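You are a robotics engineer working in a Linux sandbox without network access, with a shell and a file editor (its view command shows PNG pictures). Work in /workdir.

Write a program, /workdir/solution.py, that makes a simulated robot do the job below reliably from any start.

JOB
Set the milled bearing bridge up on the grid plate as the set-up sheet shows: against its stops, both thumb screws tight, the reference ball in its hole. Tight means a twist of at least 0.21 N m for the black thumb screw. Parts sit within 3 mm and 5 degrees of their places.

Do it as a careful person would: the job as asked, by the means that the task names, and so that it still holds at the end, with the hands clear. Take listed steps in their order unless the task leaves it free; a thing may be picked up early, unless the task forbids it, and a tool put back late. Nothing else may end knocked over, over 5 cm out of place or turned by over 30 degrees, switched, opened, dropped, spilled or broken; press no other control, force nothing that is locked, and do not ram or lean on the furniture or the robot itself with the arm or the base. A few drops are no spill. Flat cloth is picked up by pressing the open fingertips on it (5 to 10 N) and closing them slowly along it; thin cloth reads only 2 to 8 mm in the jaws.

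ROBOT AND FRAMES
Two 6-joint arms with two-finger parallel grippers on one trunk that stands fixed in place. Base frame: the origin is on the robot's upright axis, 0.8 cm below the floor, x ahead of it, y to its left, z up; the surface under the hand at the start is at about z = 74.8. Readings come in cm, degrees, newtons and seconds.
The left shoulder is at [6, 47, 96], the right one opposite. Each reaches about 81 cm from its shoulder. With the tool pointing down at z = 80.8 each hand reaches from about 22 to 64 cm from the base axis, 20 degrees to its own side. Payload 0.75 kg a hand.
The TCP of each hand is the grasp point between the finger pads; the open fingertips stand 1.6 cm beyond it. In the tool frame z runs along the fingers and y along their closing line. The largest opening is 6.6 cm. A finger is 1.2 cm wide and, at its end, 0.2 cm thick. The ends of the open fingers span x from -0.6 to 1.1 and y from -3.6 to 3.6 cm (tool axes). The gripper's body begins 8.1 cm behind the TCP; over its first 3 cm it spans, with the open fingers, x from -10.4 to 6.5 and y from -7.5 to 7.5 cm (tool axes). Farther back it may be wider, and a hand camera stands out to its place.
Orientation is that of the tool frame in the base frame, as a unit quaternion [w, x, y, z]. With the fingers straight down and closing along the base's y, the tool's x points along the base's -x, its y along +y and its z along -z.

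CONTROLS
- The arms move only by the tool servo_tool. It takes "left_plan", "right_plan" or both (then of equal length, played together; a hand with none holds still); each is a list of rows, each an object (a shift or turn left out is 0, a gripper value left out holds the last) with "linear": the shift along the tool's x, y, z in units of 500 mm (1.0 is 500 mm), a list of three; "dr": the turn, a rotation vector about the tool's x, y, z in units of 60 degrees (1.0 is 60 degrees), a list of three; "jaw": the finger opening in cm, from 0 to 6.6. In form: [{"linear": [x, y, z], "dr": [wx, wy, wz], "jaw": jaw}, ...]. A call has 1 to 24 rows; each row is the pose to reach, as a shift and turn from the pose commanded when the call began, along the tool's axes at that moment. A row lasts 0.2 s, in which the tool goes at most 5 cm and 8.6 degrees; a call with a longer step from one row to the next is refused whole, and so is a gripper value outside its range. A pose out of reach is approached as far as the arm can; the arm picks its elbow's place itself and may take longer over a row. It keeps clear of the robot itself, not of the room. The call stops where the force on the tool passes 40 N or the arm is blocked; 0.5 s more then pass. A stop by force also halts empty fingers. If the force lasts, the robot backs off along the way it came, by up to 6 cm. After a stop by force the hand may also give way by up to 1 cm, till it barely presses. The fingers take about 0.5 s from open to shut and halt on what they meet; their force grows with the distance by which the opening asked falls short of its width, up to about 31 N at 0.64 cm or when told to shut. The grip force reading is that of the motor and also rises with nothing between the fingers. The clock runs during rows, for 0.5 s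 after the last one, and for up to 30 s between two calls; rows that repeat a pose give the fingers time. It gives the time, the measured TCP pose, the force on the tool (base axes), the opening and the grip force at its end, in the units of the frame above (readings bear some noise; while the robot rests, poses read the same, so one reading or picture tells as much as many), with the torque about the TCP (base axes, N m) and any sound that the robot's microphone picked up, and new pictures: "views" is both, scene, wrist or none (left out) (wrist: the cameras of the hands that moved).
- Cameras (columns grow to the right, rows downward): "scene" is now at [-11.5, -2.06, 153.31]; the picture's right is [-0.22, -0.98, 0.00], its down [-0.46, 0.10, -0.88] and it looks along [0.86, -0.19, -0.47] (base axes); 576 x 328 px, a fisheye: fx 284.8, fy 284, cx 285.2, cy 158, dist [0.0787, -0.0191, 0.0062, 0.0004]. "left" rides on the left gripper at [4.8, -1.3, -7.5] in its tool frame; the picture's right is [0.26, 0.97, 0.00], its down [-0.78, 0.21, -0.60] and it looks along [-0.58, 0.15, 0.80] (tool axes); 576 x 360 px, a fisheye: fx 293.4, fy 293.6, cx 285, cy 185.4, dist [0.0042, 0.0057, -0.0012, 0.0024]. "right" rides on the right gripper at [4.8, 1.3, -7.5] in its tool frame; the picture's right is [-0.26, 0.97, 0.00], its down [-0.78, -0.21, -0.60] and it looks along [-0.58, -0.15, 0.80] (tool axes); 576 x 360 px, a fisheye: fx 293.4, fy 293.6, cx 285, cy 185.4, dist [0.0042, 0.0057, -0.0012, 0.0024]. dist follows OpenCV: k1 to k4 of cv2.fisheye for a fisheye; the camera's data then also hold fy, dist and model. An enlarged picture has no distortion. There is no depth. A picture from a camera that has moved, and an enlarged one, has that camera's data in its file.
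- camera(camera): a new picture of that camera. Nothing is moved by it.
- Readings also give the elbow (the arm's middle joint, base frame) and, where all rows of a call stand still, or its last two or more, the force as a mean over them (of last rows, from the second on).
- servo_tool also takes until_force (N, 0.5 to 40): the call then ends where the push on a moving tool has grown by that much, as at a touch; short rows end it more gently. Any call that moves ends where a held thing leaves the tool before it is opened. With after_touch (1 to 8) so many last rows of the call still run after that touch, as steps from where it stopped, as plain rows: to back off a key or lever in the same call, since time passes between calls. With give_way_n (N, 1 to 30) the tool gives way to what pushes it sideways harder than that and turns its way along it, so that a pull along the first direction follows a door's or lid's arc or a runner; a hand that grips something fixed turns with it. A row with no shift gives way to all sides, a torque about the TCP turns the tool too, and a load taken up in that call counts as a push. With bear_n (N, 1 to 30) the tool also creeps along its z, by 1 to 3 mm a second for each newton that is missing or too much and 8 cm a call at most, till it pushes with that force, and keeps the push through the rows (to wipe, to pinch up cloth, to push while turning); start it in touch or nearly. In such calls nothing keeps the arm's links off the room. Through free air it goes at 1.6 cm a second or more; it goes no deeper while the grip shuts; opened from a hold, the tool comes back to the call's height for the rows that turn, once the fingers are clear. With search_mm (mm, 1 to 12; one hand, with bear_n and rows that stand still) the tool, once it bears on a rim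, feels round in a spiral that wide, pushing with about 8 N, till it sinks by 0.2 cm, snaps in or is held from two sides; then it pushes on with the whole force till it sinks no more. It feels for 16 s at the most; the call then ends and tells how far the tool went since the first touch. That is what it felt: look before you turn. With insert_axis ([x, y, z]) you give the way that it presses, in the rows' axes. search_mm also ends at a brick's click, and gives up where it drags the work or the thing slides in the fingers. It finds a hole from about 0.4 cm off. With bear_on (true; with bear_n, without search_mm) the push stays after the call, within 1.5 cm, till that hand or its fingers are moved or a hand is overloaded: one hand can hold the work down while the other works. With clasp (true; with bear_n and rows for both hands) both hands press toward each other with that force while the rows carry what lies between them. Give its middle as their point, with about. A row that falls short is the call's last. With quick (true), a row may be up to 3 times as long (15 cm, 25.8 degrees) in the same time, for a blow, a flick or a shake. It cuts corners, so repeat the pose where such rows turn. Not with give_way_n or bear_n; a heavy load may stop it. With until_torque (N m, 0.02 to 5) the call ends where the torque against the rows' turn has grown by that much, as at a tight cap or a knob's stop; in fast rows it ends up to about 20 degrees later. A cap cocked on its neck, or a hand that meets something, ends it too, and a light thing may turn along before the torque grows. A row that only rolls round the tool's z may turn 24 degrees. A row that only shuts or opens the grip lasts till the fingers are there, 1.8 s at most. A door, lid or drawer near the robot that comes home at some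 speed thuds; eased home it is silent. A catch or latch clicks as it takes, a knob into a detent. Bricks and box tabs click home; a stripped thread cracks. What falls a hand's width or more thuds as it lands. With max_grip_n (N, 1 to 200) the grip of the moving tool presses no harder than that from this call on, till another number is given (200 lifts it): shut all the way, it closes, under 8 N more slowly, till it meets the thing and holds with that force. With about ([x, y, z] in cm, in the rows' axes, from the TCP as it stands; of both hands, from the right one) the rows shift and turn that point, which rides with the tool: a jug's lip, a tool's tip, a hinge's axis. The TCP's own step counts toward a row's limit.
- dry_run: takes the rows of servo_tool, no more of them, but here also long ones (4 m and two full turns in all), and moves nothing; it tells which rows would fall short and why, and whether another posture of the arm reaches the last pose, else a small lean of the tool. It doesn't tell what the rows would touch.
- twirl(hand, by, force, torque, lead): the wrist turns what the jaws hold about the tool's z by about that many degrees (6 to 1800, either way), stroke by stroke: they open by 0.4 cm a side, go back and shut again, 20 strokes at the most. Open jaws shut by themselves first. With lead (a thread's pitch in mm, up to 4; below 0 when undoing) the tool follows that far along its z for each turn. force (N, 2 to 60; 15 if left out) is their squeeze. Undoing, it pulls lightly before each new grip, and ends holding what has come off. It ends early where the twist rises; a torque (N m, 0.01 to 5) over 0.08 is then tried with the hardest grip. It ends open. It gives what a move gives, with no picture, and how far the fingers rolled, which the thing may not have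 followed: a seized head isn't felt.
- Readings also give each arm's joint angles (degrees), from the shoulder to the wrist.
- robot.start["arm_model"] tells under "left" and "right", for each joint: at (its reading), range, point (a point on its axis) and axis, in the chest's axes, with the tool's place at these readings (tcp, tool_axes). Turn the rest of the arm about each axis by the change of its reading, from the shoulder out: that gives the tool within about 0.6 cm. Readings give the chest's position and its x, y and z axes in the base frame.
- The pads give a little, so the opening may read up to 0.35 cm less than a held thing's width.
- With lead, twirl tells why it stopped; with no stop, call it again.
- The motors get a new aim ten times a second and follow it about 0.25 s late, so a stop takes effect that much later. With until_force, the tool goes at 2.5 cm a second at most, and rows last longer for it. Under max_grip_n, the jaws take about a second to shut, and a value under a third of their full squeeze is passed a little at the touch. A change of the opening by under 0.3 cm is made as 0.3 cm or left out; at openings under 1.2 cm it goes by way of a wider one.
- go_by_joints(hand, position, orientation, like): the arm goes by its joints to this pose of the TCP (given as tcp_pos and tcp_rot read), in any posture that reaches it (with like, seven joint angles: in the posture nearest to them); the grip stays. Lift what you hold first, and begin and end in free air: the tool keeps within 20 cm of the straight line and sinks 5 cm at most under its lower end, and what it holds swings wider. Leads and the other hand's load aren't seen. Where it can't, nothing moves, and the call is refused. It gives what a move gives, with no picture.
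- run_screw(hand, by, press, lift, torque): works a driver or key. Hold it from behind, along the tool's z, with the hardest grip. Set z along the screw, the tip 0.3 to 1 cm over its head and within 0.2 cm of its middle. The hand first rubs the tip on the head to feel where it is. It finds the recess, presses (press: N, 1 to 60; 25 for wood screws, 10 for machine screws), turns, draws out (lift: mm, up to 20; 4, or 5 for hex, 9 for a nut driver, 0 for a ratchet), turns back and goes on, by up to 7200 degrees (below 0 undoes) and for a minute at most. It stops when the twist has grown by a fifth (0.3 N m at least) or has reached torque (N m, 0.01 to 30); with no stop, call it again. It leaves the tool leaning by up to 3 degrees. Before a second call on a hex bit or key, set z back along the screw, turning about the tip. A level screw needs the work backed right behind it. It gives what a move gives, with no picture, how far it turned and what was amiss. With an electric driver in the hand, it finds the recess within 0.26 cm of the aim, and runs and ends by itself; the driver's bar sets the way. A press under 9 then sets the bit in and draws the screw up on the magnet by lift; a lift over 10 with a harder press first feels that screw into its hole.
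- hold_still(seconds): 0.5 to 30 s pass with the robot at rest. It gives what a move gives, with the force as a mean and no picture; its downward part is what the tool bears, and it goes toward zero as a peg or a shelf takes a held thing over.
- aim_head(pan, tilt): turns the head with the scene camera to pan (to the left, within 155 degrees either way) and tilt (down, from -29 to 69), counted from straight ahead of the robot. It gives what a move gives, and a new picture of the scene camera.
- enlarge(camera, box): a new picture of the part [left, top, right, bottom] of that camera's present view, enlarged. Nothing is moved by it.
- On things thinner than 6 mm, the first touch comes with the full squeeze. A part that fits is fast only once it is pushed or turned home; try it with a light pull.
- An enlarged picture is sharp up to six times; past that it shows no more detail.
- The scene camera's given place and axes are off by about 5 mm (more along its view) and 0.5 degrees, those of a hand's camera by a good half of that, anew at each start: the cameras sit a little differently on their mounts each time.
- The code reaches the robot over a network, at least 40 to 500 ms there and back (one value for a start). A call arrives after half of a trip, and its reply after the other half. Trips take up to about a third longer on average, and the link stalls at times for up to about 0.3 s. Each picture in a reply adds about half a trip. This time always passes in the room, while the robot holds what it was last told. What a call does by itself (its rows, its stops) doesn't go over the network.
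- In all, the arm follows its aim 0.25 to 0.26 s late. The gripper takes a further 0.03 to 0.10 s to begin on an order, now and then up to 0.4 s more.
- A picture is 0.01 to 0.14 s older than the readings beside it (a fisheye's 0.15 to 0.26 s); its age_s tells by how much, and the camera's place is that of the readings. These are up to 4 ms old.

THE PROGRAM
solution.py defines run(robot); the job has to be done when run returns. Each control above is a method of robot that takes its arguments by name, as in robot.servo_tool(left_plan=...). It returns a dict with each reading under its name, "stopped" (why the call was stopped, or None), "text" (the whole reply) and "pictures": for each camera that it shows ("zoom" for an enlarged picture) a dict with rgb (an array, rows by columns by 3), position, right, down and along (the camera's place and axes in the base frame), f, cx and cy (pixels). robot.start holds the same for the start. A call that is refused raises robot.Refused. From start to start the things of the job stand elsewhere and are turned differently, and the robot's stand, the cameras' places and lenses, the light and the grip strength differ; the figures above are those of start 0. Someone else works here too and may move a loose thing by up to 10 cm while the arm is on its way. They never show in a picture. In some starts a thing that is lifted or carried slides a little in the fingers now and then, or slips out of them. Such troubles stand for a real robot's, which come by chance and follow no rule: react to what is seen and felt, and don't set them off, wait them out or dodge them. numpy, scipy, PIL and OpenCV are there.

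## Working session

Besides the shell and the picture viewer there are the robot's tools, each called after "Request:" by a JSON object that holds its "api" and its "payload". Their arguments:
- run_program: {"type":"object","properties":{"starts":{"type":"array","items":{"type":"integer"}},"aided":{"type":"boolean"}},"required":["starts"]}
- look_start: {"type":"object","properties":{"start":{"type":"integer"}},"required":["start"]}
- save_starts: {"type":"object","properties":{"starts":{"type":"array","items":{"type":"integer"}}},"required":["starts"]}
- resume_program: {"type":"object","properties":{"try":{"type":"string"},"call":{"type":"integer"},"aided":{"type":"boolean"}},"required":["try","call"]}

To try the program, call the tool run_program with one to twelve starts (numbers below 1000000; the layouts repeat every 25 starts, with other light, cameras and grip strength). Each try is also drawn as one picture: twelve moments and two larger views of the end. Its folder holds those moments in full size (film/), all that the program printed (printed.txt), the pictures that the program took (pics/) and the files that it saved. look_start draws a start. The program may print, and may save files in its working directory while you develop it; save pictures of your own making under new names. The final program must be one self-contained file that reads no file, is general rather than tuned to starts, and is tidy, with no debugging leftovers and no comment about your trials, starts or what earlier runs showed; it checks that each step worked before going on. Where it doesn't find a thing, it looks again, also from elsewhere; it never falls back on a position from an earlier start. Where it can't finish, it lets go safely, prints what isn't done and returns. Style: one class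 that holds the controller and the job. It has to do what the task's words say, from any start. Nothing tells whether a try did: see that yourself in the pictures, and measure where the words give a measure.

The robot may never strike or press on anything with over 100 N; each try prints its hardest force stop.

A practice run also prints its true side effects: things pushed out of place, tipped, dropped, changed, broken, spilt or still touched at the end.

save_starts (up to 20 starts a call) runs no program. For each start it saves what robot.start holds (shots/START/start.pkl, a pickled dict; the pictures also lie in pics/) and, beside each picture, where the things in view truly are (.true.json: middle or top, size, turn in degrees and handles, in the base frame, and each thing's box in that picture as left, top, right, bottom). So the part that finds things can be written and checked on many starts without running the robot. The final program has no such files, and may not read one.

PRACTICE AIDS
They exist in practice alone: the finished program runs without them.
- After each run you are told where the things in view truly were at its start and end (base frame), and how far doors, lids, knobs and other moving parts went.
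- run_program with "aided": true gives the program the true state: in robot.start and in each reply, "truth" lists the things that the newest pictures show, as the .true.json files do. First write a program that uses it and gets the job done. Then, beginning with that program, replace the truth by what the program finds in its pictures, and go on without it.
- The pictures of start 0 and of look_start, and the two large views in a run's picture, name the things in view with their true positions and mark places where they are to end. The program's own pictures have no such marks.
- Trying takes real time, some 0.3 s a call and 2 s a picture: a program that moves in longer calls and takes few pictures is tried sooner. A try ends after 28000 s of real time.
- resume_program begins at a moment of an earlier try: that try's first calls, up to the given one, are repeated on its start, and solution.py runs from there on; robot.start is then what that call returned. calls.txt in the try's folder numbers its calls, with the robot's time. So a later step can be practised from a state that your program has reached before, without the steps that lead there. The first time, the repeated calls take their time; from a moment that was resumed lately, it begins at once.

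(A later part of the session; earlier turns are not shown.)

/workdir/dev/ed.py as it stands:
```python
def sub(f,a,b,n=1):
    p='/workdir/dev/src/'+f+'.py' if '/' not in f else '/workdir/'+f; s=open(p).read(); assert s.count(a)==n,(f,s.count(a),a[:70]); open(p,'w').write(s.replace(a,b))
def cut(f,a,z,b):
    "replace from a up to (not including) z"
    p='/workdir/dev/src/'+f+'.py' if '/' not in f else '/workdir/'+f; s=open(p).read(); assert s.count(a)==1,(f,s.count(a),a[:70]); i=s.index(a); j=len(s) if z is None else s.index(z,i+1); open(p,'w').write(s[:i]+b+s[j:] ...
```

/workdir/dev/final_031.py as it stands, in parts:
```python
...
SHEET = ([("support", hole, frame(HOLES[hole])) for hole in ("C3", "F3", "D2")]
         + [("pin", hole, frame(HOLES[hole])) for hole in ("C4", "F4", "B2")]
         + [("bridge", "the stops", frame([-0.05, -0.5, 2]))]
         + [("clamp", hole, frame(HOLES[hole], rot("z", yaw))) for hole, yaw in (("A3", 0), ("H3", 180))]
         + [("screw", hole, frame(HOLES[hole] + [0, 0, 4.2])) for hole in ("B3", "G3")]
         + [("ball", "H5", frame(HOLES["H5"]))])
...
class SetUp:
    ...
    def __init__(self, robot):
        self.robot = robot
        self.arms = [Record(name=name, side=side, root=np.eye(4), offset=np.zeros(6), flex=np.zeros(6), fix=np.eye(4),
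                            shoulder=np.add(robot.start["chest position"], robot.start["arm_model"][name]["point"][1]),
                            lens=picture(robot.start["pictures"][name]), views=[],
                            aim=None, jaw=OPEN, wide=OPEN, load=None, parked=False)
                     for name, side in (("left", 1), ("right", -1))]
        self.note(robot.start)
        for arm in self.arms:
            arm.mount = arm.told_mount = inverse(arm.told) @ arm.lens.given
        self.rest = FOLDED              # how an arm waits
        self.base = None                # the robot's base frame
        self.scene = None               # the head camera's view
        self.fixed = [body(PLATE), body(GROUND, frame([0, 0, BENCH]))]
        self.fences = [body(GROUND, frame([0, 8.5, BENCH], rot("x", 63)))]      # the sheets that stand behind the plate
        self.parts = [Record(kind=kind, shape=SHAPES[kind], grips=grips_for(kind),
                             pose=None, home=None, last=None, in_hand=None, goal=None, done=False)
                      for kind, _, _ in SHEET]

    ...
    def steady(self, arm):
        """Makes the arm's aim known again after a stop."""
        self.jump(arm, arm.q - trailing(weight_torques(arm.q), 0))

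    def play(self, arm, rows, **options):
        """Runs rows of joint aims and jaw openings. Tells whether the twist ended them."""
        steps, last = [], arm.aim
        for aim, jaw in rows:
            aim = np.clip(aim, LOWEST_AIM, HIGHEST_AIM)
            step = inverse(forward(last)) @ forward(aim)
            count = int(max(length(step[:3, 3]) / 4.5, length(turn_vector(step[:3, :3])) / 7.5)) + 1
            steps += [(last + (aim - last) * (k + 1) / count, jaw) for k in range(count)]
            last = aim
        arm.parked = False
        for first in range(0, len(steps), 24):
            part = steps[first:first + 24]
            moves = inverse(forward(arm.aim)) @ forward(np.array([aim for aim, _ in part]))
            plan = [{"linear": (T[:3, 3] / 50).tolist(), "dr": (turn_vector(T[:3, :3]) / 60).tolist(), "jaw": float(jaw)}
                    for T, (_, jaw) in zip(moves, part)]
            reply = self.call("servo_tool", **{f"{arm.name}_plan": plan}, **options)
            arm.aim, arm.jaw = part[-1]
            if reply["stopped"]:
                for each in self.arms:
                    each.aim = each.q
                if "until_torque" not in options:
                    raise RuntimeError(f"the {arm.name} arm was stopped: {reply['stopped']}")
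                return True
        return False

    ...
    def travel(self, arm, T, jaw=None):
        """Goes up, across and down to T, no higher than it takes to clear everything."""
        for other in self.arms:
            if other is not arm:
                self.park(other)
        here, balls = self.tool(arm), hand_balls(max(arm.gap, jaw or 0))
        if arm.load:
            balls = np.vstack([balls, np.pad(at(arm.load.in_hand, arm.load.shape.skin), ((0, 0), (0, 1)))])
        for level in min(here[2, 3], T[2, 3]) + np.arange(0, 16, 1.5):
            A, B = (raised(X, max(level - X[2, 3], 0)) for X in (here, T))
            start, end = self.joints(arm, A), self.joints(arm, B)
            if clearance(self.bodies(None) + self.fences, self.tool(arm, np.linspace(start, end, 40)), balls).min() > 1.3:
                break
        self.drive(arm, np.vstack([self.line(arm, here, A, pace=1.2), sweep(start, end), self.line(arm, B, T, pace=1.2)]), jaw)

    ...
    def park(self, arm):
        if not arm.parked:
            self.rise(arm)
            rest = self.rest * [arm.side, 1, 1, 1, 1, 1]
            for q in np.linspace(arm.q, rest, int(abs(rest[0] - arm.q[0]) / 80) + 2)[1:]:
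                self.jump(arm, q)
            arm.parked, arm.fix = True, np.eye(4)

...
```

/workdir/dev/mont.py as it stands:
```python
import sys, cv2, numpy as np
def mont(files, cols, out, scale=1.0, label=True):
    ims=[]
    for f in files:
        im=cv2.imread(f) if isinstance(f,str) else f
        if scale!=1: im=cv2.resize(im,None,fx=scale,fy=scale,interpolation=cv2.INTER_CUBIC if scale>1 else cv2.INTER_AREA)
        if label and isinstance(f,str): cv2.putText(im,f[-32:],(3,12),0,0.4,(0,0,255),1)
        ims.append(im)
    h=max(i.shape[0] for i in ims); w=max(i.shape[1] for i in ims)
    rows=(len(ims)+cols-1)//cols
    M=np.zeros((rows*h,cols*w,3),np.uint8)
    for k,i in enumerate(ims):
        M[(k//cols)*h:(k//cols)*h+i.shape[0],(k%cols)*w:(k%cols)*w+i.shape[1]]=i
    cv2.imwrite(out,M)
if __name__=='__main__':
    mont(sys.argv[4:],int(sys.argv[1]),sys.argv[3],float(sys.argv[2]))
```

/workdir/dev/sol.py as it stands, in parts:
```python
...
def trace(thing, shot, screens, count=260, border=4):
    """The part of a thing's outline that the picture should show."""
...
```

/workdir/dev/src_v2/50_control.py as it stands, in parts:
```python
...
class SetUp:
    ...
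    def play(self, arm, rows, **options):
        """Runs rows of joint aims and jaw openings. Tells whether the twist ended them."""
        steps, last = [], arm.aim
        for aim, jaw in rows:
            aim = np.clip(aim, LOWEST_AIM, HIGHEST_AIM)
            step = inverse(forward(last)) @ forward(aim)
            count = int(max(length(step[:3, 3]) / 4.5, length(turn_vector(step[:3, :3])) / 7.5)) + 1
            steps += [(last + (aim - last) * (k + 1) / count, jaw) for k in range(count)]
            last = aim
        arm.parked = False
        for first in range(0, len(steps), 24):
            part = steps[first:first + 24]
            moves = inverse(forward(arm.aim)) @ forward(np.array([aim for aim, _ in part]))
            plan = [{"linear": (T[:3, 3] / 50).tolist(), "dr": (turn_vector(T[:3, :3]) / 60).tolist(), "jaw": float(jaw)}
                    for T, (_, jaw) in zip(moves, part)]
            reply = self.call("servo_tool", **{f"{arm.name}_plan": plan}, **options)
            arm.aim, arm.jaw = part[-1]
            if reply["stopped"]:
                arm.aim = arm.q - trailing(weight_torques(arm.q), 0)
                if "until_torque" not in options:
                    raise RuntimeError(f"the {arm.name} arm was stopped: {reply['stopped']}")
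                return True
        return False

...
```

```bash
cd /workdir && cat > /tmp/ts.py <<'EOF'
import re,glob,sys,numpy as np
for f in sorted(glob.glob('runs/0[34]*_start*/trace.txt')):
    L=open(f).read().split('\n'); seg=[];cur=[];arm=None;out=[]
    stops=0
    for l in L:
        m=re.search(r'(TAKE \w+|TURN) (left|right)',l)
        if m: arm=m.group(2)
        if 'torque grew' in l: stops+=1
        m=re.search(r'settle.*turn \[(.*?)\]',l)
        if m: out.append((stops>0,arm,np.array(m.group(1).split(),float)))
    if not any(o[0] for o in out): continue
    s=f.split('/')[1]
    for a in('left','right'):
        for st in (False,True):
            v=[o[2] for o in out if o[0]==st and o[1]==a]
            s+=' | %s %s %s'%(a[0],'post' if st else 'pre','%.2f(%d)'%(np.linalg.norm(np.mean(v,0)),len(v)) if v else '-')
    print(s)
EOF
python3 /tmp/ts.py | tail -40
python3 - <<'EOF'
import pickle,sys,numpy as np
sys.path.insert(0,'/workdir/dev')
np.set_printoptions(suppress=True,precision=2,linewidth=200)
exec(open('/workdir/dev/viz.py').read().split('\n')[0]) if False else None
print(open('/workdir/dev/tw.py').read())
print(open('/workdir/dev/viz.py').read())
EOF
```

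```text
030_start215 | l pre - | l post - | r pre 0.16(6) | r post 0.20(1)
046_start11 | l pre - | l post - | r pre 0.09(58) | r post 0.13(13)
046_start30 | l pre - | l post - | r pre 0.13(85) | r post 0.06(5)
046_start502 | l pre - | l post - | r pre 0.03(28) | r post 0.03(5)
046_start537 | l pre - | l post - | r pre 0.12(39) | r post 0.18(2)
046_start574 | l pre - | l post - | r pre 0.06(29) | r post 0.14(5)
046_start599 | l pre - | l post - | r pre 0.19(64) | r post 0.14(5)
048_start200 | l pre 0.06(31) | l post 0.74(2) | r pre 0.14(12) | r post 0.48(5)
048_start203 | l pre 0.05(9) | l post - | r pre 0.03(27) | r post 0.05(5)
048_start206 | l pre 0.05(15) | l post 0.78(2) | r pre 0.15(16) | r post 0.47(5)
048_start215 | l pre 0.10(10) | l post - | r pre 0.10(22) | r post 0.04(5)
048_start219 | l pre 0.11(16) | l post - | r pre 0.10(18) | r post 0.77(8)
048_start34 | l pre 0.11(14) | l post 0.60(2) | r pre 0.04(67) | r post 0.13(5)
import sys,re,glob,numpy as np
for f in sorted(sum((glob.glob('runs/%s_start*/trace.txt'%a) for a in sys.argv[1:]),[])):
    T=[]
    for l in open(f):
        if 'TURN' in l: T.append([l.split()[2][0]+l.split()[-1]])
        elif ' stroke ' in l:
            w=l.split(); tz=float(re.search(r'\[(.*?)\]',l)[1].split()[2]); g=float(l.split(']')[1].split()[0]); y=re.search(r'\[\((.*?),',l)
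            T[-1].append((float(w[2]),w[3]=='True',tz,g,float(y[1]) if y else np.nan,float(w[5])))
    for t in T[:2]:
        S=t[1:]
        if not S: continue
        dy=[0]+[(b[4]-a[4]+180)%360-180 for a,b in zip(S,S[1:])]
        k=next((i for i,s in enumerate(S) if i and (s[1] or abs(dy[i]-s[5])>6)),len(S)-1)
        free=[s[2] for s in S[:k]]
        print(f[5:8],f.split('/')[1][9:],t[0],'g%.0f'%S[0][3],'n%d %.2f..%.2f |'%(k,min(free),max(free)),*['%s%d:%.0f'%('*' if s[1] else '',round(100*s[2]),-d) for s,d in list(zip(S,dy))[k:k+10]])

import sol, pickle, time, sys
from sol import *
from mont import mont
np.set_printoptions(suppress=True,linewidth=200,precision=3)
def load(run):
    import glob
    D=pickle.load(open(glob.glob(f'/workdir/runs/{run}*/log.pkl')[0] if 'start' not in str(run) else f'/workdir/runs/{run}/log.pkl','rb'))
    return D
def live(shots):
    import copy
    out=[]
    for s in shots:
        s=copy.copy(s); s.rgb=(cv2.imdecode(s.rgb,1) if s.rgb.ndim<3 else s.rgb).astype(np.float32); out.append(s)
    return out
def draw(shot,things,screens=(),k=1.0,gamma=0.7,flip=None,count=260):
    im=(255*(shot.rgb[...,::-1]/255.)**gamma).astype(np.uint8)
    im=cv2.resize(im,None,fx=k,fy=k,interpolation=cv2.INTER_CUBIC)
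    for t in things:
        line=trace(t,shot,[s for s in screens if s is not t],count)
        if len(line.spots)==0: continue
        o,f=edge_offsets(line,2)
        for p,g in zip(line.spots,f&(abs(o)<1.5*(0.4+0.008*line.scale))):
            cv2.circle(im,tuple((((p+.5)*k-.5)*16).astype(int).tolist()),14,(0,255,0) if g else (255,0,255),-1,cv2.LINE_AA,4)
    if flip or (flip is None and shot.camera!='scene'): im=im[::-1,::-1].copy()
    return im
```

```bash
cd /workdir/dev && grep -n "each.aim" -B3 -A3 final_031.py; python3 - <<'EOF'
from ed import *
sub('50_control','''                for each in self.arms:
                    each.aim = each.q
''','''                arm.aim = arm.q
''')
sub('50_control','''                self.park(other)
        here, balls''','''                self.park(other)
        if arm.parked:
            self.steady(arm)
        here, balls''')
sub('50_control','''        """Makes the arm's aim known again after a stop."""''','''        """Makes the arm's aim known again, which a stop of either arm may have changed."""''')
sub('50_control','''goal=None, done=False)
                      for kind, _, _ in SHEET]''','''goal=goal, done=False)
                      for kind, _, goal in SHEET]''')
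EOF
cd .. && python3 dev/tw.py 048; grep -n 'TROUBLE\|!!\|LAY' runs/048_start34/trace.txt | cut -c1-200; for s in 11 112 215 203 200 206; do echo == $s; grep -n 'TROUBLE\|LAY' runs/048_start$s/trace.txt | cut -c1-160; tail -1 runs/048_start$s/calls.txt; done
```

```text
798-            arm.aim, arm.jaw = part[-1]
799-            if reply["stopped"]:
800-                for each in self.arms:
801:                    each.aim = each.q
802-                if "until_torque" not in options:
803-                    raise RuntimeError(f"the {arm.name} arm was stopped: {reply['stopped']}")
804-                return True
048 11 r18 g21 n20 0.00..0.15 | 20:54 16:-0 26:2 20:2 22:2 17:1 17:-0 19:1 15:-0 9:-0
048 11 r18 g21 n20 -0.02..0.07 | 13:39 21:1 28:2 27:4 33:3 19:1 14:-0 24:-0 27:3 24:2
048 112 r18 g33 n21 0.00..0.27 | 35:9 19:4 32:1 25:3 28:2 17:-0 29:1
048 112 r5 g32 n20 -0.08..0.07 | 40:59 37:5 30:3 32:1 11:4 19:3 11:-0 29:1
048 200 l18 g30 n20 0.02..0.10 | 35:60 *-27:2 *-22:2 *-36:-1 46:5 48:4 *-18:1
048 200 r38 g31 n4 0.11..0.15 | 14:77 14:76 13:77 11:77 14:76 12:79 17:78 -14:74 7:77 11:77
048 203 r30 g33 n20 0.04..0.12 | *-13:27 36:14 39:5 31:-0 52:4 41:3 *-20:1
048 203 r18 g33 n20 0.01..0.11 | *-17:52 43:11 31:5 *-16:-0 22:2 21:3 28:-0 44:1
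048 206 l30 g25 n20 0.05..0.19 | *-16:15 39:6 37:5 *-18:-0 35:3 32:2 39:-0
048 206 r30 g25 n12 0.08..0.15 | 12:78 12:74 8:73 13:74 12:75 16:73 20:74 *-17:19 40:11 33:5
048 215 r18 g33 n20 0.05..0.18 | *-21:42 36:7 45:5 *-15:1 42:3 30:3 40:-0
048 215 r18 g33 n20 0.02..0.11 | 45:55 29:6 26:4 24:1 37:1 38:3 42:3 *-23:-0
048 219 l38 g26 n20 0.06..0.22 | *-12:14 27:8 32:4 30:-0 37:1 27:3 32:3 18:-0 29:-0 42:1
048 34 r52 g24 n59 -0.03..0.32 | 11:-0 28:1 30:1 25:1 9:-0 20:-0 45:2 41:1 36:1 *3:1
048 34 r30 g24 n20 0.03..0.15 | *-12:26 31:6 46:5 38:1 35:3 27:2 40:1
204:#335 TROUBLE RuntimeError: the right hand did not get down
223:#358 TROUBLE RuntimeError: the clamp did not enter its hole
236:#374 TROUBLE RuntimeError: the right hand did not get down
250:#391 TROUBLE RuntimeError: the right hand did not get down
257:#399 TROUBLE RuntimeError: the right hand did not get down
276:#420 TROUBLE RuntimeError: the clamp did not enter its hole
289:#437 TROUBLE RuntimeError: the right hand did not get down
302:#452 TROUBLE RuntimeError: the right hand did not get down
321:#473 TROUBLE RuntimeError: the clamp did not enter its hole
329:#483 TROUBLE RuntimeError: the right hand did not get down
348:#504 TROUBLE RuntimeError: the clamp did not enter its hole
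415:   !!#595 servo_tool stopped in row 10 (right hand): the held thing left the tool; the comm []
416:#595 TROUBLE RuntimeError: the right arm was stopped: stopped in row 10 (right hand): the held thing left the tool; the commanded pose is now the measured one
432:   !!#609 servo_tool stopped in row 12 (right hand): the force on the tool passed its limit []
433:#609 TROUBLE RuntimeError: the right arm was stopped: stopped in row 12 (right hand): the force on the tool passed its limit at 40 N (the readings are from after the stop); the commanded pose is n
529:   !!#823 servo_tool stopped in row 2 (right hand): the torque grew by the amount asked; th []
577:   !!#923 servo_tool stopped in row 6 (right hand): the torque grew by the amount asked; th []
== 11
515 1103.3 s go_by_joints
== 112
438 961.1 s go_by_joints
== 215
197:#327 TROUBLE RuntimeError: the clamp is not seen in the fingers
203:#332 TROUBLE RuntimeError: the clamp is not seen in the fingers
584 1301.0 s go_by_joints
== 203
173:#277 TROUBLE RuntimeError: the right arm was stopped: stopped in row 5 (right hand): the held thing left the tool; the commanded pose is now the measured on
603 1387.3 s go_by_joints
== 200
631 1568.1 s go_by_joints
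== 206
563 1384.0 s go_by_joints
```

```bash
cd /workdir && sed -n 165,350p runs/048_start34/trace.txt | cut -c1-190 | grep -v 'find '
```

```text
  #288 settle [ 0.15 -0.01 -0.13] [-0.08  0.05  0.29] turn [ 0.2 -0.1 -0.1] q [ 26.  57.  53.  26.  36. -40.] gap 4.35 F [-3.  6. -4.]
  #289 sink [-0.01 -0.03  0.  ] gap 4.35 F [ 2. -7. -4.]
  #290 settle [0.03 0.   0.02] turn [ 0.1  0.1 -0.1] q [ 26.  57.  53.  26.  36. -39.] gap 4.35 F [  5. -13.  -3.]
  #291 sink [-0.04 -0.05  0.  ] gap 4.35 F [-2.  4. -4.]
   gaps held [-0.04  0.04 -0.03]
  #292 jaws 5.8 [-0.01  0.08  0.05] gap 5.77 F [-5. 13. -4.]
   fit[35] spot bridge pose [-0.03 -0.62  2.01] d [ 0.02 -0.14  0.01] [ 0.4 -0.  -0.2] merit 0.79
   gaps hand [0.02 0.11 0.15]
   fit[36] review bridge pose [-0.05 -0.61  2.01] d [-0.03  0.01 -0.  ] [ 0.1 -0.3  0.2] merit 0.84
   gaps seen [-0.    0.11  0.12] True
CHECKPOINT 6 call 298 t 648.9
#298 TAKE clamp right tilt 18 width 6.3 cost 1.7 [21.5  0.3 -0.3  0.   0.  -0.2]
   fit[37] spot clamp pose [21.41  0.21 -0.21] d [-0.06 -0.14  0.1 ] [ 0.5 -0.1  0.3] merit 0.82
  #303 settle [ 0.15 -0.   -0.01] [-0.05 -0.03 -0.32] turn [-0.2  0.  -0.2] q [14. 48. 61. -3. 51. 15.] gap 6.55 F [  3. -16.   1.]
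  #304 sink [ 0.   -0.05  0.12] gap 6.55 F [  3. -15.  -2.]
  #305 jaws 0 [-0.03  0.02  0.03] gap 6.21 F [  3. -12.  -0.]
#306 PUT clamp [ 10.5  -6.    0.    0.    0.  -15. ]
   grid (6, 0.07) shift [-0.01  0.05  0.01]
   fit[38] hand clamp pose [10.47 -5.91  2.33] d [-0.06  0.04 -0.03] [-0.   0.2  0. ] merit 0.79
  #311 settle [0.1  0.11 0.  ] [-0.09 -0.   -0.06] turn [ 0.1  0.1 -0.3] q [ 29.  44.  67. -13.  55.  49.] gap 6.21 F [-1.  1.  0.]
  #312 dip 0.98 [ 0.11 -0.25 -0.91] tip [10.49 -6.13 -0.47] gap 6.21 F [ 5. -9. -3.]
  #313 sink [0.06 0.05 0.  ] gap 6.21 F [-1.  1. -0.]
  #314 jaws 6.6 [-0.04 -0.03 -0.01] gap 6.61 F [-2.  4. -2.]
   fit[39] spot clamp pose [10.63 -6.07  0.08] d [ 0.21 -0.11 -0.05] [ 1.4  3.  -0. ] merit 0.83
#316 TAKE clamp right tilt 58 width 2.0 cost 4.6 [ 10.6  -6.1   0.1   1.    3.2 -15. ]
   fit[40] spot clamp pose [10.64 -6.02 -0.01] d [ 0.04  0.06 -0.14] [0.1 1.3 0.3] merit 0.87
  #320 settle [ 0.   -0.03 -0.26] turn [-0.1 -0.4  0.1] q [   8.   47.   85.   84.   54. -125.] gap 3.39 F [-0. -1.  0.]
  #321 sink [-0.02  0.    0.04] gap 3.39 F [ 0. -2. -0.]
  #322 jaws 0 [-0.    0.01  0.  ] gap 1.91 F [-0. -6. -1.]
#323 PUT clamp [-10.5   0.    0.    0.    0.  -35. ]
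   grid None shift [0. 0. 0.]
   fit[41] hand clamp pose [-10.61   0.02   2.53] d [-0.05  0.07 -0.04] [ 0.3  0.5 -0.1] merit 0.79
  #329 settle [ 0.1   0.12 -0.08] [-0.02  0.05  0.08] turn [0.3 0.2 0.3] q [ 33.  64.  46.  54.  21. -63.] gap 1.91 F [-0. -1. -3.]
  #330 dip 0.66 [-0.   -0.03 -0.31] tip [-10.56   0.01   0.01] gap 1.91 F [ 2. -1.  0.]
  #331 dip 0.65 [-0.17 -0.01  0.1 ] tip [-10.72   0.03   0.12] gap 1.91 F [  5. -12.   6.]
  #332 settle [-0.08 -0.04 -0.08] turn [-0.2 -0.  -0.3] q [ 33.  64.  47.  56.  21. -65.] gap 1.91 F [-7. 11. -6.]
  #333 dip 0.78 [-0.04 -0.21 -0.72] tip [-10.52  -0.31  -0.27] gap 1.91 F [ 4. -9.  1.]
  #334 dip 0.44 [-0.03 -0.   -0.08] tip [-10.56  -0.3   -0.34] gap 1.91 F [ 1. -5.  0.]
  #335 sink [-0.2   0.17  0.72] gap 1.91 F [-4.  6. -4.]
#335 TROUBLE RuntimeError: the right hand did not get down
#337 PUT clamp [-10.5   0.    0.    0.    0.  -35. ]
   grid None shift [0. 0. 0.]
   fit[42] hand clamp pose [-10.51  -0.25   2.47] d [-0.   -0.02  0.04] [-1.1 -1.  -0.2] merit 0.75
  #342 settle [-0.19 -0.    0.07] [ 0.03 -0.06 -0.1 ] turn [ 0.1 -0.1 -0. ] q [ 33.  64.  47.  61.  21. -70.] gap 1.91 F [-7. 13. -6.]
  #343 dip 0.80 [ 0.05 -0.04 -0.37] tip [-10.54   0.13   0.12] gap 1.91 F [-1. -1.  2.]
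  #344 dip 0.74 [-0.    0.05 -0.11] tip [-10.55   0.16   0.  ] gap 1.91 F [-1. -1.  2.]
  #345 settle [-0.05 -0.05 -0.15] turn [-0.4 -0.2 -0.2] q [ 33.  63.  49.  64.  20. -73.] gap 1.91 F [-6. 11. -5.]
  #346 dip 0.84 [ 0.02 -0.04 -0.45] tip [-10.46  -0.08   0.08] gap 1.91 F [-5.  7. -3.]
  #347 dip 0.71 [ 0.02  0.06 -0.11] tip [-10.47  -0.04  -0.03] gap 1.91 F [-2.  2.  1.]
  #348 settle [0.08 0.03 0.01] turn [-0.  -0.  -0.2] q [ 33.  64.  48.  62.  20. -71.] gap 1.91 F [-5. 11. -5.]
  #349 dip 0.72 [ 0.05 -0.01 -0.42] tip [-10.51   0.    -0.04] gap 1.91 F [ 1. -2. -0.]
  #350 dip 0.61 [-0.05 -0.02 -0.04] tip [-10.57  -0.02  -0.08] gap 1.91 F [ 2. -2.  3.]
  #352 settle [-0.14  0.05 -0.08] [ 0.13 -0.1  -0.11] turn [-0.2 -0.   0.1] q [ 33.  64.  47.  61.  20. -70.] gap 1.91 F [-3.  8. -2.]
  #353 dip 0.80 [ 0.04 -0.1  -0.56] tip [-10.44   0.22  -0.07] gap 1.91 F [  4. -10.   3.]
  #354 dip 0.59 [ 0.04  0.05 -0.03] tip [-10.4    0.27  -0.1 ] gap 1.91 F [-5.  9. -3.]
  #356 settle [0.11 0.23 0.05] [0.04 0.02 0.15] turn [0.5 0.2 0.4] q [ 33.  64.  46.  58.  21. -67.] gap 1.91 F [ 2. -4. -1.]
  #357 dip 0.61 [-0.04 -0.05 -0.39] tip [-10.74   0.18  -0.13] gap 1.91 F [-3.  5. -3.]
  #358 dip 0.55 [-0.   -0.02 -0.02] tip [-10.73   0.16  -0.15] gap 1.91 F [-3.  6. -2.]
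#358 TROUBLE RuntimeError: the clamp did not enter its hole
#360 PUT clamp [-10.5   0.    0.    0.    0.  -35. ]
   grid None shift [0. 0. 0.]
   fit[43] hand clamp pose [-10.96   0.07   2.92] d [-0.13  0.1   0.01] [2.8 3.8 0.1] merit 0.82
  #366 settle [0.21 0.02 0.03] [-0.11 -0.01 -0.13] [-0.04 -0.18 -0.3 ] turn [-0.5 -0.3  0.2] q [ 34.  65.  42.  44.  24. -53.] gap 1.91 F [-4.  5. -2.]
  #367 dip 0.95 [ 0.05 -0.3  -0.93] tip [-10.63  -0.22  -0.27] gap 1.91 F [ 4. -7.  0.]
  #368 dip 0.44 [-0.03  0.04 -0.01] tip [-10.67  -0.2   -0.29] gap 1.91 F [  8. -17.   3.]
  #369 settle [ 0.02 -0.12 -0.17] turn [-0.  -0.1  0. ] q [ 33.  65.  42.  44.  25. -53.] gap 1.91 F [-6. 12. -5.]
  #370 dip 0.85 [ 0.07 -0.15 -0.54] tip [-10.44  -0.1    0.02] gap 1.91 F [  5. -10.   4.]
  #371 dip 0.66 [ 0.01  0.11 -0.04] tip [-10.46   0.03  -0.01] gap 1.91 F [-2.  7.  0.]
  #372 settle [ 0.06 -0.11 -0.37] turn [-0.3 -0.2 -0.1] q [ 34.  65.  42.  44.  25. -53.] gap 1.91 F [-6. 11. -2.]
  #373 dip 1.00 [ 0.03 -0.25 -1.05] tip [-10.63  -0.24  -0.31] gap 1.91 F [ 0. -1. -1.]
  #374 sink [-0.24  0.23  0.7 ] gap 1.91 F [-11.  20.  -5.]
#374 TROUBLE RuntimeError: the right hand did not get down
#376 PUT clamp [-10.5   0.    0.    0.    0.  -35. ]
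   grid None shift [0. 0. 0.]
   fit[44] hand clamp pose [-10.38  -0.24   2.35] d [ 0.08 -0.05  0.  ] [-1.5 -2.3 -0.1] merit 0.80
  #381 settle [-0.13 -0.04  0.1 ] [ 0.13  0.05 -0.1 ] turn [0.1 0.1 0.1] q [ 33.  64.  45.  53.  22. -62.] gap 1.91 F [ 2. -3.  0.]
  #382 dip 0.80 [-0.02 -0.05 -0.45] tip [-10.47   0.13   0.04] gap 1.91 F [-2.  4. -0.]
  #383 dip 0.68 [-0.07 -0.04 -0.06] tip [-10.56   0.08  -0.01] gap 1.91 F [-4.  8. -0.]
  #384 settle [ 0.1   0.06 -0.05] turn [-0.   0.3  0. ] q [ 33.  64.  46.  53.  22. -63.] gap 1.91 F [-2.  3. -2.]
  #385 dip 0.76 [-0.03 -0.05 -0.48] tip [-10.38   0.02  -0.02] gap 1.91 F [-3.  3. -2.]
  #386 dip 0.63 [0.02 0.02 0.01] tip [-10.36  -0.01  -0.02] gap 1.91 F [  6. -13.   5.]
  #388 settle [ 0.17 -0.09 -0.06] [-0.08 -0.09  0.01] turn [-0.1  0.  -0.1] q [ 33.  64.  46.  54.  22. -63.] gap 1.91 F [-8. 13. -4.]
  #389 dip 0.71 [ 0.14 -0.1  -0.65] tip [-10.65  -0.2   -0.28] gap 1.91 F [-5.  9. -2.]
  #390 dip 0.44 [ 0.03  0.   -0.08] tip [-10.59  -0.19  -0.37] gap 1.91 F [-4. 10. -3.]
  #391 sink [-0.2   0.14  0.71] gap 1.91 F [-2.  4. -1.]
#391 TROUBLE RuntimeError: the right hand did not get down
#393 PUT clamp [-10.5   0.    0.    0.    0.  -35. ]
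   grid None shift [0. 0. 0.]
   fit[45] hand clamp pose [-10.35  -0.1    2.39] d [ 0.04 -0.04  0.03] [-1.3 -1.4  0.2] merit 0.80
  #397 settle [ 0.04 -0.06 -0.3 ] turn [-0.4  0.1 -0.1] q [ 33.  63.  48.  61.  20. -71.] gap 1.91 F [ 1. -2. -0.]
  #398 dip 0.95 [-0.04 -0.26 -1.04] tip [-10.64  -0.22  -0.37] gap 1.91 F [-2.  4. -2.]
  #399 sink [-0.28  0.21  0.68] gap 1.91 F [-7. 11. -4.]
#399 TROUBLE RuntimeError: the right hand did not get down
#401 PUT clamp [-10.5   0.    0.    0.    0.  -35. ]
   grid None shift [0. 0. 0.]
   fit[46] hand clamp pose [-10.41  -0.26   2.36] d [ 0.1  -0.07  0.06] [-2.  -3.  -0.2] merit 0.71
  #406 settle [-0.09 -0.12 -0.3 ] [-0.04  0.15  0.28] turn [ 0.2 -0.  -0.1] q [ 33.  63.  51.  79.  19. -88.] gap 1.91 F [-1.  4. -3.]
  #407 dip 0.51 [-0.02 -0.01 -0.05] tip [-10.49  -0.     0.07] gap 1.91 F [ 2. -7.  1.]
  #408 dip 0.70 [-0.01  0.05  0.  ] tip [-10.52   0.05   0.08] gap 1.91 F [ 1. -1.  2.]
  #409 settle [-0.04 -0.01 -0.01] turn [ 0.1  0.  -0.1] q [ 33.  63.  52.  79.  19. -88.] gap 1.91 F [-2.  5. -3.]
  #410 dip 0.73 [-0.09 -0.21 -0.62] tip [-10.54  -0.26  -0.23] gap 1.91 F [-3.  3. -3.]
  #411 dip 0.47 [-0.01  0.02 -0.03] tip [-10.56  -0.22  -0.25] gap 1.91 F [-6.  9. -4.]
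  #412 settle [0.04 0.07 0.01] turn [ 0.  -0.1  0.1] q [ 33.  63.  52.  79.  18. -88.] gap 1.91 F [-1. -1. -2.]
  #413 dip 0.72 [-0.09 -0.16 -0.6 ] tip [-10.65  -0.22  -0.22] gap 1.91 F [-1.  3. -2.]
  #414 dip 0.48 [-0.05  0.05  0.02] tip [-10.72  -0.16  -0.19] gap 1.91 F [-5.  5. -1.]
  #415 settle [ 0.01  0.01 -0.09] turn [ 0.  -0.1 -0. ] q [ 33.  63.  51.  78.  19. -87.] gap 1.91 F [-0. -0. -1.]
  #416 dip 0.80 [ 0.03 -0.07 -0.48] tip [-10.43   0.15   0.01] gap 1.91 F [ 2. -3.  3.]
  #417 dip 0.65 [ 0.    0.04 -0.03] tip [-10.44   0.18  -0.03] gap 1.91 F [0. 0. 0.]
  #418 settle [0.07 0.04 0.01] turn [0.2 0.1 0.1] q [ 33.  64.  50.  76.  19. -85.] gap 1.91 F [-5.  6. -6.]
  #419 dip 0.72 [-0.05 -0.03 -0.31] tip [-10.7    0.22   0.09] gap 1.91 F [-3.  6. -3.]
  #420 dip 0.72 [-0.   -0.02 -0.16] tip [-10.7    0.17  -0.08] gap 1.91 F [ 3. -6.  5.]
#420 TROUBLE RuntimeError: the clamp did not enter its hole
#422 PUT clamp [-10.5   0.    0.    0.    0.  -35. ]
   grid None shift [0. 0. 0.]
   fit[47] hand clamp pose [-10.89  -0.     2.89] d [-0.11  0.06  0.03] [2.1 2.9 0.3] merit 0.77
  #429 settle [ 0.22  0.02 -0.2 ] [-0.24 -0.09  0.01] [-0.17 -0.    0.08] [-0.01  0.09  0.09] turn [0.2 0.1 0.1] q [ 33.  64.  48.  61.  20. -70.] gap 1.91 F [-1.  3. -3.]
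  #430 dip 0.66 [-0.04 -0.01 -0.31] tip [-10.58   0.02   0.01] gap 1.91 F [ 2. -3.  1.]
  #431 dip 0.66 [-0.01  0.05 -0.03] tip [-10.55   0.09  -0.02] gap 1.91 F [ 4. -6.  3.]
  #432 settle [-0.11  0.05  0.15] turn [ 0.1  0.2 -0.2] q [ 33.  63.  49.  63.  20. -72.] gap 1.91 F [ 1. -3.  0.]
  #433 dip 0.61 [ 0.01  0.04 -0.17] tip [-10.46  -0.06   0.08] gap 1.91 F [-2.  4. -1.]
  #434 dip 0.71 [-0.02  0.05 -0.07] tip [-10.46  -0.04  -0.  ] gap 1.91 F [  6. -13.   6.]
  #435 settle [ 0.03  0.02 -0.04] turn [-0.  -0.1  0.1] q [ 33.  63.  49.  62.  20. -71.] gap 1.91 F [ 0. -1. -1.]
  #436 dip 0.76 [-0.02 -0.23 -0.73] tip [-10.59  -0.31  -0.32] gap 1.91 F [ 4. -9.  2.]
  #437 sink [-0.22  0.23  0.74] gap 1.91 F [-3.  4. -2.]
#437 TROUBLE RuntimeError: the right hand did not get down
#439 PUT clamp [-10.5   0.    0.    0.    0.  -35. ]
   grid None shift [0. 0. 0.]
   fit[48] hand clamp pose [-10.37  -0.19   2.63] d [ 0.04 -0.05  0.07] [-1.4 -1.3 -0.1] merit 0.75
  #443 settle [-0.05 -0.03 -0.07] turn [-0.1  0.4 -0.2] q [ 33.  63.  50.  69.  19. -79.] gap 1.91 F [-1. -0. -2.]
  #444 dip 0.77 [-0.03 -0.2  -0.67] tip [-10.66  -0.21  -0.22] gap 1.91 F [  6. -13.   5.]
  #446 settle [-0.1  -0.03 -0.05] [0.04 0.13 0.13] turn [0.3 0.3 0.1] q [ 33.  63.  51.  70.  19. -80.] gap 1.91 F [ 4. -5.  0.]
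  #447 dip 0.63 [-0.11  0.09 -0.15] tip [-10.46   0.06   0.13] gap 1.91 F [-3.  4. -2.]
  #448 dip 0.75 [-0.01  0.01 -0.1 ] tip [-10.48   0.07   0.03] gap 1.91 F [ 1. -0.  2.]
  #449 settle [-0.01  0.07  0.05] turn [0.2 0.  0.1] q [ 33.  63.  50.  71.  19. -80.] gap 1.91 F [ 2. -3.  0.]
  #450 dip 0.69 [-0.03 -0.12 -0.63] tip [-10.63  -0.24  -0.29] gap 1.91 F [ 0. -2. -1.]
  #451 dip 0.42 [-0.05  0.02 -0.03] tip [-10.68  -0.21  -0.32] gap 1.91 F [ 1. -4.  1.]
  #452 sink [-0.23  0.2   0.76] gap 1.91 F [-5. 11. -4.]
#452 TROUBLE RuntimeError: the right hand did not get down
#454 PUT clamp [-10.5   0.    0.    0.    0.  -35. ]
   grid None shift [0. 0. 0.]
   fit[49] hand clamp pose [-10.59  -0.38   2.63] d [ 0.12 -0.08  0.05] [-2.  -2.3  0.3] merit 0.71
  #459 settle [-0.09 -0.12 -0.2 ] [-0.06  0.02  0.03] turn [-0.1 -0.  -0.1] q [ 33.  63.  53.  86.  18. -96.] gap 1.91 F [-1.  0. -1.]
  #460 dip 0.70 [-0.1  -0.16 -0.63] tip [-10.7   -0.19  -0.27] gap 1.91 F [-4.  5. -3.]
  #461 dip 0.44 [-0.08  0.01  0.03] tip [-10.75  -0.15  -0.24] gap 1.91 F [-1.  1.  0.]
  #462 settle [ 0.09  0.03 -0.16] turn [-0.1  0.   0. ] q [ 33.  63.  53.  87.  18. -96.] gap 1.91 F [-1.  2. -2.]
  #463 dip 0.84 [ 0.02 -0.01 -0.43] tip [-10.34   0.02   0.11] gap 1.91 F [-2.  3. -1.]
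  #464 dip 0.73 [-0.04  0.03 -0.04] tip [-10.37   0.05   0.06] gap 1.91 F [ 3. -6.  4.]
  #465 settle [ 0.08 -0.05 -0.21] turn [-0.4 -0.1 -0.2] q [ 33.  63.  53.  87.  18. -96.] gap 1.91 F [-3.  5. -3.]
  #466 dip 0.88 [-0.01 -0.25 -0.82] tip [-10.64  -0.26  -0.25] gap 1.91 F [-3.  2. -3.]
  #467 dip 0.46 [-0.08  0.06 -0.04] tip [-10.71  -0.18  -0.29] gap 1.91 F [-4.  8. -3.]
  #468 settle [ 0.01 -0.    0.02] turn [0.3 0.  0.1] q [ 33.  63.  52.  84.  18. -93.] gap 1.91 F [ 0.  0. -4.]
  #469 dip 0.71 [-0.   -0.01 -0.36] tip [-10.5    0.24   0.03] gap 1.91 F [ 1. -2.  1.]
  #470 dip 0.67 [ 0.    0.02 -0.05] tip [-10.49   0.27  -0.02] gap 1.91 F [-3.  5. -1.]
  #471 settle [-0.01 -0.11 -0.03] turn [-0.3 -0.2 -0. ] q [ 33.  64.  51.  85.  18. -95.] gap 1.91 F [-3.  5. -3.]
  #472 dip 0.75 [ 0.07 -0.04 -0.42] tip [-10.72   0.14  -0.01] gap 1.91 F [-2.  1.  1.]
  #473 dip 0.64 [ 0.01  0.01 -0.02] tip [-10.72   0.15  -0.02] gap 1.91 F [ 3. -5.  3.]
#473 TROUBLE RuntimeError: the clamp did not enter its hole
#475 PUT clamp [-10.5   0.    0.    0.    0.  -35. ]
   grid None shift [0. 0. 0.]
   fit[50] hand clamp pose [-10.66   0.03   2.48] d [-0.13  0.14  0.02] [ 2.9  2.5 -0.3] merit 0.71
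  #480 settle [-0.08 -0.11 -0.14] [-0.1   0.06  0.21] turn [ 0.   0.  -0.1] q [ 33.  64.  49.  69.  19. -78.] gap 1.91 F [-4.  5. -4.]
  #481 dip 0.56 [-0.04 -0.07 -0.28] tip [-10.6  -0.1  -0.1] gap 1.91 F [ 3. -6.  3.]
  #482 dip 0.57 [-0.03 -0.02 -0.21] tip [-10.66  -0.16  -0.31] gap 1.91 F [-0. -0. -0.]
  #483 sink [-0.21  0.19  0.75] gap 1.91 F [-4.  7. -3.]
#483 TROUBLE RuntimeError: the right hand did not get down
#485 PUT clamp [-10.5   0.    0.    0.    0.  -35. ]
   grid None shift [0. 0. 0.]
   fit[51] hand clamp pose [-10.53  -0.23   2.52] d [ 0.1  -0.08  0.02] [-2.7 -2.2 -0.4] merit 0.71
  #490 settle [-0.2  -0.02 -0.02] [-0.03  0.13  0.25] turn [ 0.6  0.3 -0.1] q [ 33.  63.  52.  82.  19. -92.] gap 1.91 F [ 1. -2. -0.]
  #491 dip 0.53 [-0.01  0.11 -0.04] tip [-10.52   0.17   0.12] gap 1.91 F [ 2. -5.  3.]
  #492 dip 0.74 [-0.02  0.05 -0.07] tip [-10.53   0.22   0.05] gap 1.91 F [ 0. -1.  3.]
  #493 settle [-0.04  0.    0.01] turn [ 0.2  0.1 -0.1] q [ 33.  63.  53.  84.  19. -94.] gap 1.91 F [ 1. -3. -1.]
  #494 dip 0.72 [ 0.06  0.   -0.38] tip [-10.4   -0.     0.02] gap 1.91 F [-3.  6. -4.]
  #495 dip 0.66 [ 0.    0.02 -0.05] tip [-10.39  -0.    -0.04] gap 1.91 F [ 2. -3.  4.]
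  #496 settle [-0.06  0.01  0.02] turn [ 0.2  0.  -0. ] q [ 33.  63.  52.  84.  18. -93.] gap 1.91 F [-0. -1. -2.]
  #497 dip 0.71 [ 0.05 -0.05 -0.49] tip [-10.63  -0.14  -0.11] gap 1.91 F [ 0. -1. -0.]
  #498 dip 0.56 [ 0.03 -0.04 -0.14] tip [-10.6   -0.19  -0.26] gap 1.91 F [-3.  7. -2.]
  #499 settle [-0.06 -0.01  0.02] turn [ 0.1 -0.2  0. ] q [ 33.  63.  52.  84.  19. -94.] gap 1.91 F [-4.  6. -4.]
  #500 dip 0.71 [ 0.02 -0.05 -0.38] tip [-10.48   0.11  -0.  ] gap 1.91 F [-0. -1.  1.]
  #501 dip 0.64 [-0.08  0.13  0.1 ] tip [-10.58   0.28   0.11] gap 1.91 F [-2.  4. -0.]
  #502 settle [ 0.04 -0.03 -0.04] turn [-0.2  0.1 -0.3] q [ 33.  64.  51.  82.  19. -92.] gap 1.91 F [-3.  3. -2.]
  #503 dip 0.76 [ 0.06 -0.03 -0.46] tip [-10.64   0.18  -0.03] gap 1.91 F [-4.  5. -3.]
  #504 dip 0.63 [ 0.05  0.04 -0.05] tip [-10.59   0.22  -0.08] gap 1.91 F [-3.  5. -2.]
#504 TROUBLE RuntimeError: the clamp did not enter its hole
#506 PUT clamp [-10.5   0.    0.    0.    0.  -35. ]
   grid None shift [0. 0. 0.]
```

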